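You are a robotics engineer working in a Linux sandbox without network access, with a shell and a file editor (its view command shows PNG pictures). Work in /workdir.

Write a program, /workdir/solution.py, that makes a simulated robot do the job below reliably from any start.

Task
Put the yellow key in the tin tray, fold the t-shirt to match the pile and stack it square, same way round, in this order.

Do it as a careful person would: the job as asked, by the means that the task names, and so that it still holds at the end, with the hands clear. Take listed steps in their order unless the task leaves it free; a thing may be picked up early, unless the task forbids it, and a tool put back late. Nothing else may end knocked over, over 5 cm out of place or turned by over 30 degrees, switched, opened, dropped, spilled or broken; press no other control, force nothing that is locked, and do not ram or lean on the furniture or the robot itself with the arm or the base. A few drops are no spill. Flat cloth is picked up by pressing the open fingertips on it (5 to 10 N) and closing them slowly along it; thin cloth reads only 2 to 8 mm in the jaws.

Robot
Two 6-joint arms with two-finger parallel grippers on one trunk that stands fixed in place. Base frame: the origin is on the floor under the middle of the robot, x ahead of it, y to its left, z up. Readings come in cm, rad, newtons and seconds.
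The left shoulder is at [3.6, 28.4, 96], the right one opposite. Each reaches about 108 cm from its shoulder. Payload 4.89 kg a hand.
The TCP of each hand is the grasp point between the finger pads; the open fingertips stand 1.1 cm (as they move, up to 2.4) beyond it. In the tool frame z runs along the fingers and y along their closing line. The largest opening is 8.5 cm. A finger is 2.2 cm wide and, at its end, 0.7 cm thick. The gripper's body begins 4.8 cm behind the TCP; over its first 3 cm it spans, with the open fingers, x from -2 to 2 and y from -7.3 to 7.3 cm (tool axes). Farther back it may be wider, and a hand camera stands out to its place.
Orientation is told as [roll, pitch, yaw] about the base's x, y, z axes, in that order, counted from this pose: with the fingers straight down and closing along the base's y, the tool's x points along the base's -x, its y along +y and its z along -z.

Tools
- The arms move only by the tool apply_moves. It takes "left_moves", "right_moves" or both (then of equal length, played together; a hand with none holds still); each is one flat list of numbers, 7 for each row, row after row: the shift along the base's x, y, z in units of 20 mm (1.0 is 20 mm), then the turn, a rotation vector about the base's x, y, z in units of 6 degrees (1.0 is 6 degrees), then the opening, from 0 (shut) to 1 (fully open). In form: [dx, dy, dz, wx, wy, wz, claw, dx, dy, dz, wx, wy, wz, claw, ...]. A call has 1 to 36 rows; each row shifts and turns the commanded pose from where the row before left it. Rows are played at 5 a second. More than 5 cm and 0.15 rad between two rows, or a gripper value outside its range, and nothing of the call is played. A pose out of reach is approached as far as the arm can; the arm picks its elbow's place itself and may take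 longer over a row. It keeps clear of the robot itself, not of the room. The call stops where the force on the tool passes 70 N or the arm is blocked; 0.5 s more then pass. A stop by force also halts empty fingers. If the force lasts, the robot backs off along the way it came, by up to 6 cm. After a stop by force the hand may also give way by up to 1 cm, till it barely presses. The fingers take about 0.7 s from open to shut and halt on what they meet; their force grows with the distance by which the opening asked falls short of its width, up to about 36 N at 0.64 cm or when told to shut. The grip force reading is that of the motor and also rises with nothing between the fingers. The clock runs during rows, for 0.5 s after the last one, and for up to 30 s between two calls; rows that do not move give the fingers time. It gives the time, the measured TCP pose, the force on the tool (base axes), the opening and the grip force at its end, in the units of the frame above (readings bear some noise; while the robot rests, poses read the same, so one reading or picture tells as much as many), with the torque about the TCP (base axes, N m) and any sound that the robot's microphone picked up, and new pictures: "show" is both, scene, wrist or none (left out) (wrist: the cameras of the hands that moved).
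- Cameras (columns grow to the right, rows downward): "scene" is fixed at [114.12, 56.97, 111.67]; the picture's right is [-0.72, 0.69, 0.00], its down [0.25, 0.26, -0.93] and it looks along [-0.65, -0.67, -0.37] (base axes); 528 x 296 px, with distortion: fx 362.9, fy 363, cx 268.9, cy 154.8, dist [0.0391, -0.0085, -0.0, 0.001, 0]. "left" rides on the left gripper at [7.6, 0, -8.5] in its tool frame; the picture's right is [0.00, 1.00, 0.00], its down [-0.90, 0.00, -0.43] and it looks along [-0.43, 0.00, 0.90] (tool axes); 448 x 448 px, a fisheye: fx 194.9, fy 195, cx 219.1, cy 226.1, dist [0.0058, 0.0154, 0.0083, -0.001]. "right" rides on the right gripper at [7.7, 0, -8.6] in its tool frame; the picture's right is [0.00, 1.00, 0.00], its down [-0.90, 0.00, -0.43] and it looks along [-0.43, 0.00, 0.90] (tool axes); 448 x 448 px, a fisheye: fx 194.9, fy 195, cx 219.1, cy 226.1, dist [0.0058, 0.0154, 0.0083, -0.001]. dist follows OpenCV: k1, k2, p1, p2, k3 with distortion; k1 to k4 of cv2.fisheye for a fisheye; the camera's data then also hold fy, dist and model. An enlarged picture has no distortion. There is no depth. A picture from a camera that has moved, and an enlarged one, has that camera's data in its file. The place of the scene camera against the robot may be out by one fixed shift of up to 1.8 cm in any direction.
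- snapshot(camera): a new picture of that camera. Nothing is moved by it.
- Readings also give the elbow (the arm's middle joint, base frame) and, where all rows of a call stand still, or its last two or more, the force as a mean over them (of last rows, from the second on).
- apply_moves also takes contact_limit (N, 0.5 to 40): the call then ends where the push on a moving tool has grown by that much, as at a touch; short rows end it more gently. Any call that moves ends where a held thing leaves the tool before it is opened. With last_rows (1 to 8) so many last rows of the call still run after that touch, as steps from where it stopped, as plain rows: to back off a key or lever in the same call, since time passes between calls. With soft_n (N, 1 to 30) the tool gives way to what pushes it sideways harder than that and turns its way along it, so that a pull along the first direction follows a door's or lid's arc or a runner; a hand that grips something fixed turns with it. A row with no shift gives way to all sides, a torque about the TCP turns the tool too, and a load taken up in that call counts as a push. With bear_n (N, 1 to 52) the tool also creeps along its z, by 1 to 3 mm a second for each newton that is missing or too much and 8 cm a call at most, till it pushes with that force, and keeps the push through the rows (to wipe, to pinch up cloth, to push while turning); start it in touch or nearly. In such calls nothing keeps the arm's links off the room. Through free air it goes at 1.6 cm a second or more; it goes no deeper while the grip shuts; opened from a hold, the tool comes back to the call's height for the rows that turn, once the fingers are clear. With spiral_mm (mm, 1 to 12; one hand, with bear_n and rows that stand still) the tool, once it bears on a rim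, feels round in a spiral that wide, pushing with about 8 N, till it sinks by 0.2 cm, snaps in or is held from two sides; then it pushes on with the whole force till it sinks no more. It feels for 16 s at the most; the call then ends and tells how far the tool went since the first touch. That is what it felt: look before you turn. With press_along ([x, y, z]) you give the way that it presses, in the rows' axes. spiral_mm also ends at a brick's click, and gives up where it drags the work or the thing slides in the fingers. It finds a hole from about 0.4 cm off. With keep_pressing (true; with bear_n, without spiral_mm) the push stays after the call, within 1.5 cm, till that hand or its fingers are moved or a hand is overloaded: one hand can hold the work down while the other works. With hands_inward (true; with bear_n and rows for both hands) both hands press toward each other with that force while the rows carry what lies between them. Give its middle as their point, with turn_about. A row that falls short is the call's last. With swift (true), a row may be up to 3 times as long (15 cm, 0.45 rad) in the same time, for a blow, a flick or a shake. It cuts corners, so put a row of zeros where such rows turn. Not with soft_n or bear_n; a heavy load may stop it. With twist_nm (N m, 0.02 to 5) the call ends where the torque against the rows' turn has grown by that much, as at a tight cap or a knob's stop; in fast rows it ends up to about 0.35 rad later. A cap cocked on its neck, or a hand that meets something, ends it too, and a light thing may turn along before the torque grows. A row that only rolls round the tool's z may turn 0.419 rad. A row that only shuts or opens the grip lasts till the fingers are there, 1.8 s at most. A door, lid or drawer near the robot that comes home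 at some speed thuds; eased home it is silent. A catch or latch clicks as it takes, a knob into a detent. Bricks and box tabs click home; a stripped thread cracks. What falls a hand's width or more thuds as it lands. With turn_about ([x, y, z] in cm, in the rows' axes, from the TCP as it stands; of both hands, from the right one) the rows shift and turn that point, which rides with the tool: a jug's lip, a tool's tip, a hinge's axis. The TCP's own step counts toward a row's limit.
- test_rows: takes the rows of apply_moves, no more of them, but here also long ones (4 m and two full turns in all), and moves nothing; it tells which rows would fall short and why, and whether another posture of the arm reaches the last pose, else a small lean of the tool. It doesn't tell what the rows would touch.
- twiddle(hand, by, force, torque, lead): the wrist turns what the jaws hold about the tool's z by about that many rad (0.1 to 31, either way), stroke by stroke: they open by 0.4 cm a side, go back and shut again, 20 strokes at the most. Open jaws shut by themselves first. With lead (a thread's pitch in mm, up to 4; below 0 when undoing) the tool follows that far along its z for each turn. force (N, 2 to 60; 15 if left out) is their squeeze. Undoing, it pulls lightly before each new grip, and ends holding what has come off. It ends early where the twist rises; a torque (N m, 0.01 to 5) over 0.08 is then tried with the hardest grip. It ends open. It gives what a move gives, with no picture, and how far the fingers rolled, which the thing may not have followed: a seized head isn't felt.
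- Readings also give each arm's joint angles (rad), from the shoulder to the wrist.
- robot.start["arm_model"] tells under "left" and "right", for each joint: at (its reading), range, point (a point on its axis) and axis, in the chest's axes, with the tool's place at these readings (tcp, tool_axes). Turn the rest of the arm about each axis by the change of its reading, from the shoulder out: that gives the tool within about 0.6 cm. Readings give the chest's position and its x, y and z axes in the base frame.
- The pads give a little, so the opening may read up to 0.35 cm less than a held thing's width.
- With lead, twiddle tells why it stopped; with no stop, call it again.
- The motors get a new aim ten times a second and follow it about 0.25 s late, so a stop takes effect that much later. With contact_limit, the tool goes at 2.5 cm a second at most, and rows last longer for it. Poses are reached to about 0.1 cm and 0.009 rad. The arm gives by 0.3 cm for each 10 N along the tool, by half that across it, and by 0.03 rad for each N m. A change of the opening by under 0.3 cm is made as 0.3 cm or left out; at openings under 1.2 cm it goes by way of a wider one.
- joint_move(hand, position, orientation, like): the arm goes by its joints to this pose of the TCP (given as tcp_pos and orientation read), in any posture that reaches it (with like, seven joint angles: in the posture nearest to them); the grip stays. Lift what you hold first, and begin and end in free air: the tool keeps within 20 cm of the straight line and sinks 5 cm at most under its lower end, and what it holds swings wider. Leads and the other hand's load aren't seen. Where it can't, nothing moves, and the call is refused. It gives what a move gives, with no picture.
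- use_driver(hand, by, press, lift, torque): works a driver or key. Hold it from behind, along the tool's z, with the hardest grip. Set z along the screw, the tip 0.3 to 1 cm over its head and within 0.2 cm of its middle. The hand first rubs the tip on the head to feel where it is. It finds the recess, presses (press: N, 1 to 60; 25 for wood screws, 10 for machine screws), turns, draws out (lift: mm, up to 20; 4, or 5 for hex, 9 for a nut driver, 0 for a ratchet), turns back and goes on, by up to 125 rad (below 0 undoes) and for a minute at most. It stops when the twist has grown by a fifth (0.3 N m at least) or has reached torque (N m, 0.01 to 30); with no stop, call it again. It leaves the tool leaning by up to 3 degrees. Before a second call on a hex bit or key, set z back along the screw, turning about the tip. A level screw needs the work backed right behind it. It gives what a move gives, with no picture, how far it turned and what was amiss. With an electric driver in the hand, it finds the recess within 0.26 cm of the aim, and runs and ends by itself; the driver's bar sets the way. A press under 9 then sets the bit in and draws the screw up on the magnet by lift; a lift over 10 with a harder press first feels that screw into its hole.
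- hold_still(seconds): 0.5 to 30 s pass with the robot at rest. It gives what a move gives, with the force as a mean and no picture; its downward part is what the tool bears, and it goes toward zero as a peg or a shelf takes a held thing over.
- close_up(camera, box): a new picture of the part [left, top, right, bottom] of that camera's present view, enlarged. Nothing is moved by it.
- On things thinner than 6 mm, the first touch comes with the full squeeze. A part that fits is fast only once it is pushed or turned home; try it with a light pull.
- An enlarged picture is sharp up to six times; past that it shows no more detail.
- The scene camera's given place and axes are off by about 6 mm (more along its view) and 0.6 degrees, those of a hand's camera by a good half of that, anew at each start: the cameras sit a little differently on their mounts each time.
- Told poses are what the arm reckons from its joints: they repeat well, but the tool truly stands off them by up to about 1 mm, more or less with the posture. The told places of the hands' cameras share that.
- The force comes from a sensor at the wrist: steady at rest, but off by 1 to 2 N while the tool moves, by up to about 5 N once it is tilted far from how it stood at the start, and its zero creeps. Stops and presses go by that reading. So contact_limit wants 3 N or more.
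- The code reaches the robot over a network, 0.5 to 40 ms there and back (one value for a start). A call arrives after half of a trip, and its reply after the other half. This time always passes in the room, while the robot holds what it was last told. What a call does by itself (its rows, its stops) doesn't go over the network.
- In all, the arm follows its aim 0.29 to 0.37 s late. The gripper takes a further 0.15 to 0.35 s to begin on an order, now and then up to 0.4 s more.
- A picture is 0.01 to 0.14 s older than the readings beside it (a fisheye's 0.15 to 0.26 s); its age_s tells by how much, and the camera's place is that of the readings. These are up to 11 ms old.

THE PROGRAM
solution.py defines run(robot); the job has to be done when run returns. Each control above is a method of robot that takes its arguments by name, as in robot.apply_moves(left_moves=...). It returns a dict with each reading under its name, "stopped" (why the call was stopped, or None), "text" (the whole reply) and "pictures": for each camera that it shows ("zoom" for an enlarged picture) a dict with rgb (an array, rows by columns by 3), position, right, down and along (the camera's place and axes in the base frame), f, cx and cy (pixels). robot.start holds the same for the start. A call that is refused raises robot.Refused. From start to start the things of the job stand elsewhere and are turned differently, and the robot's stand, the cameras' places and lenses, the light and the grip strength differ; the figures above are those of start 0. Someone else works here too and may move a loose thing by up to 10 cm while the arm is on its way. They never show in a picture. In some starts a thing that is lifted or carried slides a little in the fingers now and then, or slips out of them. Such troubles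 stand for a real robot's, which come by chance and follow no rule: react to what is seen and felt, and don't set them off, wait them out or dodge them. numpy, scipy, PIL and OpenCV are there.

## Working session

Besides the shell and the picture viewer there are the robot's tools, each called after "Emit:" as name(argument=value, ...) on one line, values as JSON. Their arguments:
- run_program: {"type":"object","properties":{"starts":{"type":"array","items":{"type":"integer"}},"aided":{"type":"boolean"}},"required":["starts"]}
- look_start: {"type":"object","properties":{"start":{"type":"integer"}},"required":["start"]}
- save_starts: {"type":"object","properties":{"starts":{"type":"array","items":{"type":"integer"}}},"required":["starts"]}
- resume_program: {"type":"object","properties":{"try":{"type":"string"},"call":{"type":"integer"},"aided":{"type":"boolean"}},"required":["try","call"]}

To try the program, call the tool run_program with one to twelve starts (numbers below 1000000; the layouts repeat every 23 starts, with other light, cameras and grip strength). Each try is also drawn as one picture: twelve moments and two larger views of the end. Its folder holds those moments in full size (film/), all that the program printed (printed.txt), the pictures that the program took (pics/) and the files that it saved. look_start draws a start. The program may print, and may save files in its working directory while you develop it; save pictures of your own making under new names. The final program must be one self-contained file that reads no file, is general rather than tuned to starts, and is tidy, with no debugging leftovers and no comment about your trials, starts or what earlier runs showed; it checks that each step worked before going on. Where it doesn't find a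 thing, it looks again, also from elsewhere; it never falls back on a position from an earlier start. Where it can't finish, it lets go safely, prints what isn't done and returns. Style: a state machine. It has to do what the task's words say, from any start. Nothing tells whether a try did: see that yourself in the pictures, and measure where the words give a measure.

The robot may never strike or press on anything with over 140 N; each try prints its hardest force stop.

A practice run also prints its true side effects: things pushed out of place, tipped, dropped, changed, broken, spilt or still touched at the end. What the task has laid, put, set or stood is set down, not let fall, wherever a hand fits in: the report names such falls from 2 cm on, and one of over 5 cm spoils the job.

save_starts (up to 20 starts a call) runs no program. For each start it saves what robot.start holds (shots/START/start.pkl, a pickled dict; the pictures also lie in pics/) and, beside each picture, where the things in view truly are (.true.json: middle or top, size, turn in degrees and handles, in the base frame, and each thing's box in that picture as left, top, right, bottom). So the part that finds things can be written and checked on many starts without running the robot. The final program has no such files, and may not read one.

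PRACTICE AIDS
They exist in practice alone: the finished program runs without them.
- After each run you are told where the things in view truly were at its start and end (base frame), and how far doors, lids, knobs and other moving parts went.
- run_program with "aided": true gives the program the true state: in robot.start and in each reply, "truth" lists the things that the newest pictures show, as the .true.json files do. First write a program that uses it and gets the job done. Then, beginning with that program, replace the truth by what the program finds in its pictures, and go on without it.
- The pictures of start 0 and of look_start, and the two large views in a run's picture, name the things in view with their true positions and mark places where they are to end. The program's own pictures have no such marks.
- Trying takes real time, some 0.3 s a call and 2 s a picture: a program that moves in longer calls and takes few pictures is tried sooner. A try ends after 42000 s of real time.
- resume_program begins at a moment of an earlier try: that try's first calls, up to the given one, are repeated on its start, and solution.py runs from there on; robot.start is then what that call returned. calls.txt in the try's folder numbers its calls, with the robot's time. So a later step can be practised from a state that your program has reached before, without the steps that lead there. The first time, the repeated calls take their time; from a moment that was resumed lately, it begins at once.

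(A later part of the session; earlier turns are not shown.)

Emit:
run_program(starts=[115,116,117,118,119,120,121,122,123,124,125,126])

```text
start 115: the program ran to its end; ended at 126 s after 56 calls; force stops 0; side effects: none; picture: runs/038_start115/film.png
truly, at the start (base frame, cm): yellow key middle [67.5, -15.9, 74.9], turned 66.0 degrees; key tray top [65.0, -27.0, 74.4], turned -90.0 degrees; red t-shirt middle [88.1, 22.0, 74.2], its own corners (two of the hem, then the upper outer ends) [[63.5, 2.0, 74.2], [60.9, 38.3, 74.3], [98.8, 50.3, 74.3], [102.8, -4.4, 74.3]], the middle of its top edge [110.4, 23.7, 74.2], 100% lying open; tin tray middle [65.0, -27.0, 75.1], turned -90.0 degrees
truly, at the end (base frame, cm): yellow key middle [64.8, -26.7, 75.3], turned -4.0 degrees; key tray top [65.0, -27.0, 74.4], turned -90.0 degrees; red t-shirt middle [91.7, -22.3, 79.5], its own corners (two of the hem, then the upper outer ends) [[103.0, -15.4, 78.7], [102.2, -27.7, 78.3], [95.5, -19.3, 78.2], [90.8, -23.8, 79.1]], the middle of its top edge [104.0, -22.3, 78.2], 27% lying open; folded red t-shirt middle [91.4, -22.3, 77.1], turned -92.0 degrees; folded red t-shirt middle [91.1, -23.4, 75.0], turned -95.0 degrees; tin tray middle [65.0, -27.0, 75.1], turned -90.0 degrees

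start 116: the program ran to its end; ended at 133 s after 63 calls; force stops 0; side effects: none; picture: runs/038_start116/film.png
truly, at the start (base frame, cm): yellow key middle [58.7, -4.5, 74.9], turned 12.0 degrees; key tray top [60.0, -22.0, 74.4], turned -90.0 degrees; red t-shirt middle [86.5, 21.0, 74.2], its own corners (two of the hem, then the upper outer ends) [[60.3, 3.1, 74.2], [60.8, 39.6, 74.3], [99.6, 48.2, 74.3], [98.8, -6.7, 74.3]], the middle of its top edge [108.9, 20.7, 74.2], 100% lying open; tin tray middle [60.0, -22.0, 75.1], turned -90.0 degrees; folded red t-shirt middle [84.7, -17.7, 77.1], turned -80.0 degrees; folded red t-shirt middle [85.0, -17.9, 75.0], turned -83.0 degrees
truly, at the end (base frame, cm): yellow key middle [59.5, -21.8, 75.3], turned 1.0 degrees; key tray top [60.0, -22.0, 74.4], turned -90.0 degrees; red t-shirt middle [84.5, -18.2, 79.3], its own corners (two of the hem, then the upper outer ends) [[94.2, -12.1, 79.4], [95.5, -21.6, 78.3], [88.1, -13.7, 78.2], [88.8, -22.6, 79.5]], the middle of its top edge [96.9, -15.8, 78.0], 29% lying open; folded red t-shirt middle [84.7, -17.7, 77.1], turned -80.0 degrees; folded red t-shirt middle [85.0, -17.9, 75.0], turned -83.0 degrees; tin tray middle [60.0, -22.0, 75.1], turned -90.0 degrees

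start 117: the program ran to its end; ended at 122 s after 56 calls; force stops 0; side effects: none; picture: runs/038_start117/film.png
truly, at the start (base frame, cm): yellow key middle [55.8, 2.7, 74.9], turned 175.0 degrees; key tray top [55.0, -17.0, 74.4], turned -90.0 degrees; red t-shirt middle [79.2, 31.9, 74.2], its own corners (two of the hem, then the upper outer ends) [[51.4, 16.6, 74.2], [55.4, 52.8, 74.3], [94.8, 57.8, 74.3], [88.8, 3.2, 74.3]], the middle of its top edge [101.5, 29.5, 74.2], 100% lying open; tin tray middle [55.0, -17.0, 75.1], turned -90.0 degrees; folded red t-shirt middle [81.7, -15.3, 77.1], turned -101.0 degrees; folded red t-shirt middle [81.3, -16.7, 75.0], turned -104.0 degrees
truly, at the end (base frame, cm): yellow key middle [54.8, -17.3, 75.3], turned 180.0 degrees; key tray top [55.0, -17.0, 74.4], turned -90.0 degrees; red t-shirt middle [81.0, -15.6, 79.3], its own corners (two of the hem, then the upper outer ends) [[93.2, -9.7, 78.8], [89.5, -25.4, 78.3], [82.3, -12.5, 78.2], [83.4, -21.1, 79.9]], the middle of its top edge [92.6, -19.2, 78.4], 29% lying open; folded red t-shirt middle [81.7, -15.3, 77.1], turned -101.0 degrees; folded red t-shirt middle [81.3, -16.7, 75.0], turned -104.0 degrees; tin tray middle [55.0, -17.0, 75.1], turned -90.0 degrees

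start 118: the program ran to its end; ended at 120 s after 56 calls; force stops 0; side effects: none; picture: runs/038_start118/film.png
truly, at the start (base frame, cm): yellow key middle [59.6, 4.9, 74.9], turned 97.0 degrees; key tray top [57.4, -8.5, 74.4], turned 11.0 degrees; red t-shirt middle [80.3, 40.1, 74.2], its own corners (two of the hem, then the upper outer ends) [[53.4, 23.2, 74.2], [55.3, 59.7, 74.3], [94.4, 66.9, 74.3], [91.6, 12.1, 74.3]], the middle of its top edge [102.7, 39.0, 74.2], 100% lying open; tin tray middle [57.4, -8.5, 75.1], turned 11.0 degrees; folded red t-shirt middle [83.1, -6.4, 77.1], turned -100.0 degrees; folded red t-shirt middle [82.7, -7.8, 75.0], turned -103.0 degrees
truly, at the end (base frame, cm): yellow key middle [57.6, -8.5, 75.3], turned 104.0 degrees; key tray top [57.4, -8.5, 74.4], turned 11.0 degrees; red t-shirt middle [82.1, -6.3, 79.5], its own corners (two of the hem, then the upper outer ends) [[93.3, -6.5, 79.6], [88.4, -9.3, 78.5], [84.1, -1.9, 78.2], [86.8, -11.2, 79.6]], the middle of its top edge [95.2, -9.1, 78.3], 28% lying open; folded red t-shirt middle [83.1, -6.4, 77.1], turned -100.0 degrees; folded red t-shirt middle [82.7, -7.8, 75.0], turned -103.0 degrees; tin tray middle [57.4, -8.5, 75.1], turned 11.0 degrees

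start 119: the program ran to its end; ended at 126 s after 56 calls; force stops 0; side effects: none; picture: runs/038_start119/film.png
truly, at the start (base frame, cm): yellow key middle [49.8, -9.5, 74.9], turned -152.0 degrees; key tray top [55.0, -27.0, 74.4], turned -90.0 degrees; red t-shirt middle [78.4, 20.3, 74.2], its own corners (two of the hem, then the upper outer ends) [[50.5, 5.2, 74.2], [54.7, 41.4, 74.2], [94.2, 46.1, 74.3], [87.8, -8.5, 74.3]], the middle of its top edge [100.6, 17.7, 74.2], 100% lying open; tin tray middle [55.0, -27.0, 75.1], turned -90.0 degrees; folded red t-shirt middle [86.2, -23.1, 77.1], turned -107.0 degrees; folded red t-shirt middle [85.8, -23.9, 75.0], turned -110.0 degrees
truly, at the end (base frame, cm): yellow key middle [54.9, -27.0, 75.3], turned -180.0 degrees; key tray top [55.0, -27.0, 74.4], turned -90.0 degrees; red t-shirt middle [85.8, -23.2, 79.3], its own corners (two of the hem, then the upper outer ends) [[98.8, -19.8, 78.6], [94.3, -31.5, 78.3], [89.7, -20.2, 78.2], [87.6, -28.9, 79.4]], the middle of its top edge [97.4, -27.5, 78.4], 28% lying open; folded red t-shirt middle [86.2, -23.1, 77.1], turned -107.0 degrees; folded red t-shirt middle [85.8, -23.9, 75.0], turned -110.0 degrees; tin tray middle [55.0, -27.0, 75.1], turned -90.0 degrees

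start 120: the program ran to its end; ended at 122 s after 56 calls; force stops 0; side effects: none; picture: runs/038_start120/film.png
truly, at the start (base frame, cm): yellow key middle [62.5, 2.3, 74.9], turned 111.0 degrees; key tray top [65.0, -12.0, 74.4], turned -90.0 degrees; red t-shirt middle [88.0, 38.8, 74.2], its own corners (two of the hem, then the upper outer ends) [[59.0, 25.9, 74.2], [66.0, 61.7, 74.3], [105.7, 63.3, 74.3], [95.2, 9.4, 74.3]], the middle of its top edge [110.0, 34.5, 74.2], 100% lying open; tin tray middle [65.0, -12.0, 75.1], turned -90.0 degrees; folded red t-shirt middle [90.2, -9.7, 77.1], turned -103.0 degrees; folded red t-shirt middle [89.8, -10.8, 75.0], turned -106.0 degrees
truly, at the end (base frame, cm): yellow key middle [64.5, -12.1, 75.3], turned 180.0 degrees; key tray top [65.0, -12.0, 74.4], turned -90.0 degrees; red t-shirt middle [85.8, -9.9, 79.6], its own corners (two of the hem, then the upper outer ends) [[87.3, -15.0, 79.9], [86.7, -7.5, 78.4], [85.7, -11.3, 79.0], [91.7, -14.9, 78.7]], the middle of its top edge [100.0, -13.5, 78.3], 29% lying open; folded red t-shirt middle [90.2, -9.7, 77.1], turned -103.0 degrees; folded red t-shirt middle [89.8, -10.8, 75.0], turned -106.0 degrees; tin tray middle [65.0, -12.0, 75.1], turned -90.0 degrees

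start 121: the program ran to its end; ended at 127 s after 56 calls; force stops 0; side effects: none; picture: runs/038_start121/film.png
truly, at the start (base frame, cm): yellow key middle [62.8, -4.1, 74.9], turned -139.0 degrees; key tray top [60.0, -17.0, 74.4], turned -90.0 degrees; red t-shirt middle [81.3, 33.8, 74.2], its own corners (two of the hem, then the upper outer ends) [[53.5, 18.4, 74.2], [57.4, 54.7, 74.3], [96.8, 59.7, 74.3], [91.0, 5.1, 74.3]], the middle of its top edge [103.6, 31.4, 74.2], 100% lying open; tin tray middle [60.0, -17.0, 75.1], turned -90.0 degrees; folded red t-shirt middle [87.3, -18.0, 77.1], turned -92.0 degrees; folded red t-shirt middle [87.0, -19.1, 75.0], turned -95.0 degrees
truly, at the end (base frame, cm): yellow key middle [59.6, -16.7, 75.3], turned 179.0 degrees; key tray top [60.0, -17.0, 74.4], turned -90.0 degrees; red t-shirt middle [87.5, -18.2, 79.4], its own corners (two of the hem, then the upper outer ends) [[99.5, -12.7, 78.6], [98.5, -24.7, 78.2], [90.8, -14.5, 78.2], [90.2, -23.3, 79.7]], the middle of its top edge [99.5, -18.7, 79.1], 27% lying open; folded red t-shirt middle [87.3, -18.0, 77.1], turned -92.0 degrees; folded red t-shirt middle [87.0, -19.1, 75.0], turned -95.0 degrees; tin tray middle [60.0, -17.0, 75.1], turned -90.0 degrees

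start 122: the program ran to its end; ended at 123 s after 56 calls; force stops 0; side effects: none; picture: runs/038_start122/film.png
truly, at the start (base frame, cm): yellow key middle [60.9, -5.4, 74.9], turned -78.0 degrees; key tray top [60.0, -22.0, 74.4], turned -90.0 degrees; red t-shirt middle [84.8, 27.8, 74.2], its own corners (two of the hem, then the upper outer ends) [[58.2, 10.6, 74.2], [59.5, 47.0, 74.3], [98.5, 54.8, 74.3], [96.5, 0.0, 74.3]], the middle of its top edge [107.2, 27.0, 74.2], 100% lying open; tin tray middle [60.0, -22.0, 75.1], turned -90.0 degrees; folded red t-shirt middle [81.8, -16.7, 77.1], turned -84.0 degrees; folded red t-shirt middle [82.1, -17.1, 75.0], turned -86.0 degrees
truly, at the end (base frame, cm): yellow key middle [59.8, -21.6, 75.3], turned 0.0 degrees; key tray top [60.0, -22.0, 74.4], turned -90.0 degrees; red t-shirt middle [81.6, -16.7, 79.3], its own corners (two of the hem, then the upper outer ends) [[92.0, -7.5, 78.6], [92.8, -21.4, 78.3], [83.8, -12.5, 78.2], [85.4, -20.7, 79.3]], the middle of its top edge [93.7, -15.9, 78.2], 28% lying open; folded red t-shirt middle [81.8, -16.7, 77.1], turned -84.0 degrees; folded red t-shirt middle [82.1, -17.1, 75.0], turned -86.0 degrees; tin tray middle [60.0, -22.0, 75.1], turned -90.0 degrees

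start 123: the program ran to its end; ended at 125 s after 56 calls; force stops 0; side effects: none; picture: runs/038_start123/film.png
truly, at the start (base frame, cm): yellow key middle [69.5, 9.0, 74.9], turned 40.0 degrees; key tray top [65.0, -12.0, 74.4], turned -90.0 degrees; red t-shirt middle [90.3, 34.3, 74.2], its own corners (two of the hem, then the upper outer ends) [[63.1, 18.0, 74.2], [65.7, 54.4, 74.3], [105.0, 60.8, 74.3], [100.9, 6.0, 74.3]], the middle of its top edge [112.6, 32.7, 74.2], 100% lying open; tin tray middle [65.0, -12.0, 75.1], turned -90.0 degrees; folded red t-shirt middle [89.7, -9.4, 77.1], turned -106.0 degrees; folded red t-shirt middle [89.3, -10.3, 75.0], turned -108.0 degrees
truly, at the end (base frame, cm): yellow key middle [65.0, -11.7, 75.3], turned 1.0 degrees; key tray top [65.0, -12.0, 74.4], turned -90.0 degrees; red t-shirt middle [87.6, -8.6, 79.3], its own corners (two of the hem, then the upper outer ends) [[99.3, -4.5, 78.8], [96.0, -18.7, 78.3], [89.3, -4.5, 78.2], [90.2, -13.8, 79.3]], the middle of its top edge [98.9, -13.0, 78.5], 28% lying open; folded red t-shirt middle [89.7, -9.4, 77.1], turned -106.0 degrees; folded red t-shirt middle [89.3, -10.3, 75.0], turned -108.0 degrees; tin tray middle [65.0, -12.0, 75.1], turned -90.0 degrees

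start 124: the program ran to its end; ended at 123 s after 56 calls; force stops 0; side effects: none; picture: runs/038_start124/film.png
truly, at the start (base frame, cm): yellow key middle [61.2, 6.1, 74.9], turned -34.0 degrees; key tray top [60.0, -17.0, 74.4], turned -90.0 degrees; red t-shirt middle [80.6, 33.4, 74.2], its own corners (two of the hem, then the upper outer ends) [[54.9, 14.8, 74.2], [54.4, 51.3, 74.3], [92.9, 61.0, 74.3], [93.7, 6.1, 74.3]], the middle of its top edge [103.0, 33.7, 74.2], 100% lying open; tin tray middle [60.0, -17.0, 75.1], turned -90.0 degrees; folded red t-shirt middle [86.9, -14.0, 77.1], turned -108.0 degrees; folded red t-shirt middle [86.5, -14.7, 75.0], turned -111.0 degrees
truly, at the end (base frame, cm): yellow key middle [60.1, -16.5, 75.3], turned 0.0 degrees; key tray top [60.0, -17.0, 74.4], turned -90.0 degrees; red t-shirt middle [86.9, -13.9, 79.4], its own corners (two of the hem, then the upper outer ends) [[98.5, -9.1, 78.6], [94.2, -23.5, 78.3], [89.7, -11.8, 78.2], [88.7, -19.4, 79.5]], the middle of its top edge [98.4, -18.1, 78.6], 28% lying open; folded red t-shirt middle [86.9, -14.0, 77.1], turned -108.0 degrees; folded red t-shirt middle [86.5, -14.7, 75.0], turned -111.0 degrees; tin tray middle [60.0, -17.0, 75.1], turned -90.0 degrees

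start 125: the program ran to its end; ended at 133 s after 58 calls; force stops 0; side effects: none; picture: runs/038_start125/film.png
truly, at the start (base frame, cm): yellow key middle [68.4, -6.5, 74.9], turned -78.0 degrees; key tray top [65.0, -22.0, 74.4], turned -90.0 degrees; red t-shirt middle [82.9, 25.1, 74.2], its own corners (two of the hem, then the upper outer ends) [[57.3, 6.4, 74.2], [56.6, 42.9, 74.3], [95.1, 52.8, 74.3], [96.1, -2.1, 74.3]], the middle of its top edge [105.3, 25.5, 74.2], 100% lying open; tin tray middle [65.0, -22.0, 75.1], turned -90.0 degrees; folded red t-shirt middle [85.2, -21.7, 77.1], turned -90.0 degrees; folded red t-shirt middle [85.0, -22.6, 75.0], turned -92.0 degrees
truly, at the end (base frame, cm): yellow key middle [65.1, -22.1, 75.3], turned 2.0 degrees; key tray top [65.0, -22.0, 74.4], turned -90.0 degrees; red t-shirt middle [84.4, -21.7, 79.4], its own corners (two of the hem, then the upper outer ends) [[96.8, -14.8, 78.7], [95.0, -25.6, 78.3], [86.4, -18.4, 78.2], [87.6, -26.0, 79.5]], the middle of its top edge [96.4, -20.9, 78.9], 28% lying open; folded red t-shirt middle [85.2, -21.7, 77.1], turned -90.0 degrees; folded red t-shirt middle [85.0, -22.6, 75.0], turned -92.0 degrees; tin tray middle [65.0, -22.0, 75.1], turned -90.0 degrees

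start 126: the program ran to its end; ended at 128 s after 56 calls; force stops 0; side effects: none; picture: runs/038_start126/film.png
truly, at the start (base frame, cm): yellow key middle [60.2, -10.1, 74.9], turned 3.0 degrees; key tray top [60.0, -22.0, 74.4], turned -90.0 degrees; red t-shirt middle [83.2, 28.0, 74.2], its own corners (two of the hem, then the upper outer ends) [[56.6, 10.7, 74.2], [57.9, 47.1, 74.3], [96.9, 54.9, 74.3], [94.9, 0.1, 74.3]], the middle of its top edge [105.6, 27.1, 74.2], 100% lying open; tin tray middle [60.0, -22.0, 75.1], turned -90.0 degrees; folded red t-shirt middle [85.4, -17.7, 77.1], turned -110.0 degrees; folded red t-shirt middle [85.0, -18.3, 75.0], turned -112.0 degrees
truly, at the end (base frame, cm): yellow key middle [59.8, -21.2, 75.3], turned 2.0 degrees; key tray top [60.0, -22.0, 74.4], turned -90.0 degrees; red t-shirt middle [84.2, -17.4, 79.2], its own corners (two of the hem, then the upper outer ends) [[98.8, -15.0, 78.8], [92.5, -26.6, 78.3], [86.6, -15.4, 78.3], [86.1, -22.2, 79.2]], the middle of its top edge [95.3, -21.6, 78.9], 29% lying open; folded red t-shirt middle [85.4, -17.7, 77.1], turned -110.0 degrees; folded red t-shirt middle [85.0, -18.3, 75.0], turned -112.0 degrees; tin tray middle [60.0, -22.0, 75.1], turned -90.0 degrees
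```

```bash
cd /workdir; python3 dev/final.py 038
```

```text
115 u -11.0 13.7 v -11.3 10.3 size 24.7 x 21.6 
116 u -12.6 12.5 v -12.0 10.6 size 25.1 x 22.6 
117 u -13.0 12.9 v -12.3 10.9 size 25.9 x 23.2 
118 u -13.3 12.2 v -10.7 10.5 size 25.5 x 21.2 
119 u -12.2 13.3 v -11.8 10.7 size 25.5 x 22.5 
120 u -15.4 11.6 v -11.0 10.4 size 27.0 x 21.4 
121 u -11.2 14.4 v -11.6 10.3 size 25.6 x 21.9 
122 u -11.0 13.1 v -11.0 11.2 size 24.1 x 22.2 
123 u -15.4 10.3 v -11.2 10.6 size 25.7 x 21.8 
124 u -11.3 13.1 v -11.0 10.7 size 24.4 x 21.7 
125 u -13.0 12.3 v -11.5 11.5 size 25.3 x 23.0 
126 u -13.8 12.4 v -12.5 10.7 size 26.2 x 23.2 
[0, 1, 2, 3, 4, 5, 6, 7, 8, 9, 10, 11, 12, 13, 14, 15, 16, 17, 18, 19, 20, 21, 22]
```

View /workdir/view/a.png

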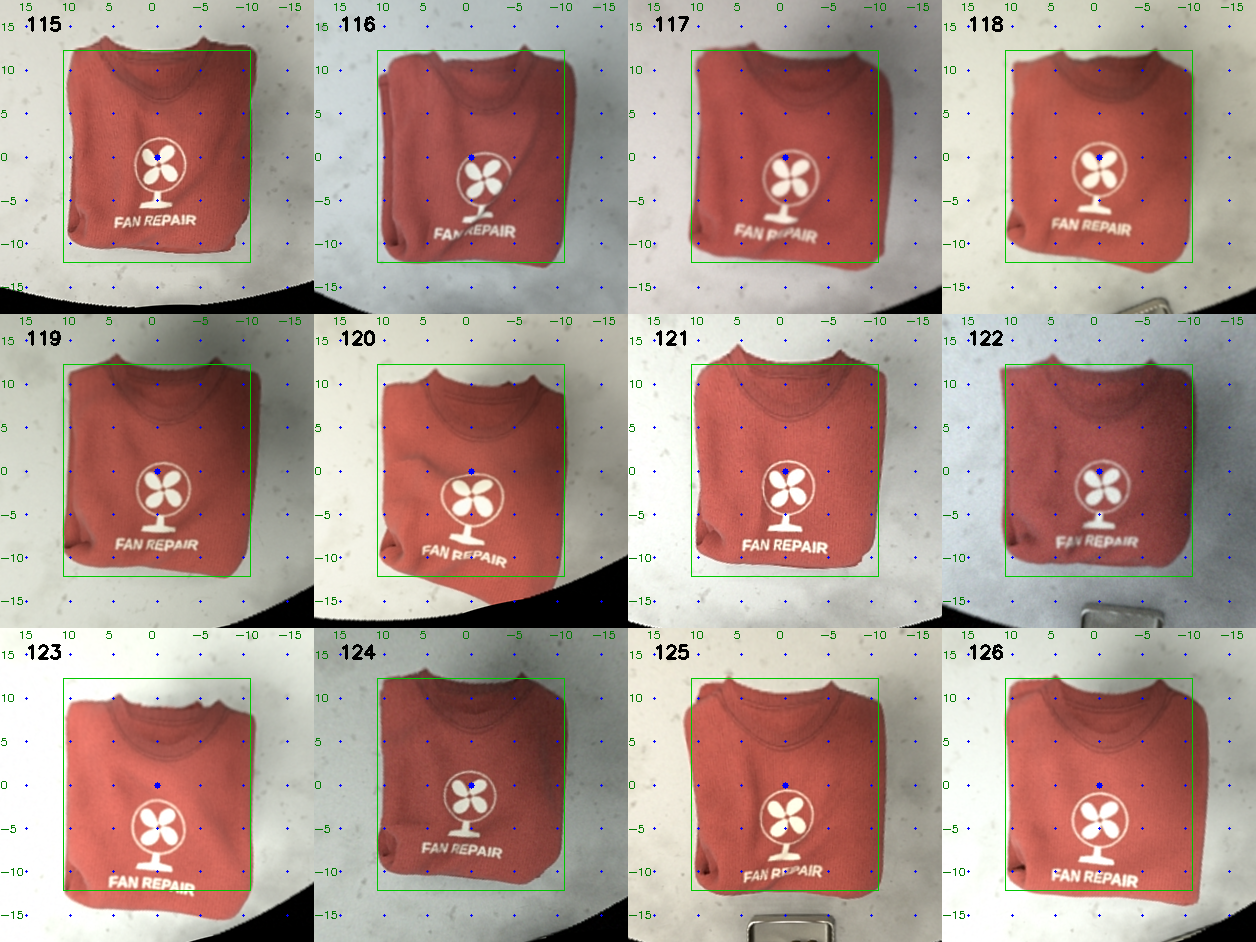

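```bash
cd /workdir; ls; ls runs | tail -15; wc -l src/*; cat src/a_head.py
```

```text
build.sh
dev
geo.py
layouts.py
mont.py
pics
runs
shots
solution.py
src
src_v21
src_v27
src_v29
src_v30
src_v31
src_v32
src_v33
src_v37
src_v38
start0
v5.py
view
035_start57
036_start57
037_start57
038_start115
038_start116
038_start117
038_start118
038_start119
038_start120
038_start121
038_start122
038_start123
038_start124
038_start125
038_start126
   50 src/a_head.py
  261 src/b_see.py
  174 src/c_move.py
  601 src/d_job.py
 1086 total
"""Put the yellow key in the tin tray, then fold the t-shirt and stack it on the pile.

The shirt lies face down with its hem toward the robot. One hand folds in each side, both hands
fold the hem up to the collar, and both turn the packet over sideways, like a page, onto the pile.
Lengths are in cm, angles in degrees and forces in N.
"""
from collections import Counter
from contextlib import suppress
from dataclasses import dataclass, replace
from itertools import product

import cv2
import numpy as np
from scipy import ndimage
from scipy.optimize import least_squares
from scipy.spatial.distance import cdist
from scipy.spatial.transform import Rotation as Rot

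HANDS = ('left', 'right')
UP = np.array([0.0, 0.0, 1.0])


class Trouble(Exception):
    """A step did not work."""


def rot(yaw=0.0, pitch=0.0, roll=0.0):
    """From fingers down: roll points them to the left, pitch points them ahead."""
    return Rot.from_euler('xyz', [roll, -pitch, yaw], degrees=True)


@dataclass
class Frame:
    """A level frame: u ahead, v to the left, w up."""
    origin: np.ndarray
    yaw: float = 0.0

    def along(self, u, v, w=0.0):
        c, s = np.cos(np.radians(self.yaw)), np.sin(np.radians(self.yaw))
        return np.stack(np.broadcast_arrays(u * c - v * s, u * s + v * c, w), -1)

    def at(self, u, v, w=0.0):
        return self.origin + self.along(u, v, w)

    def local(self, point):
        return rot(-self.yaw).apply(point - self.origin)

    def moved(self, u=0.0, v=0.0, w=0.0, turn=0.0):
        return Frame(self.at(u, v, w), self.yaw + turn)
```

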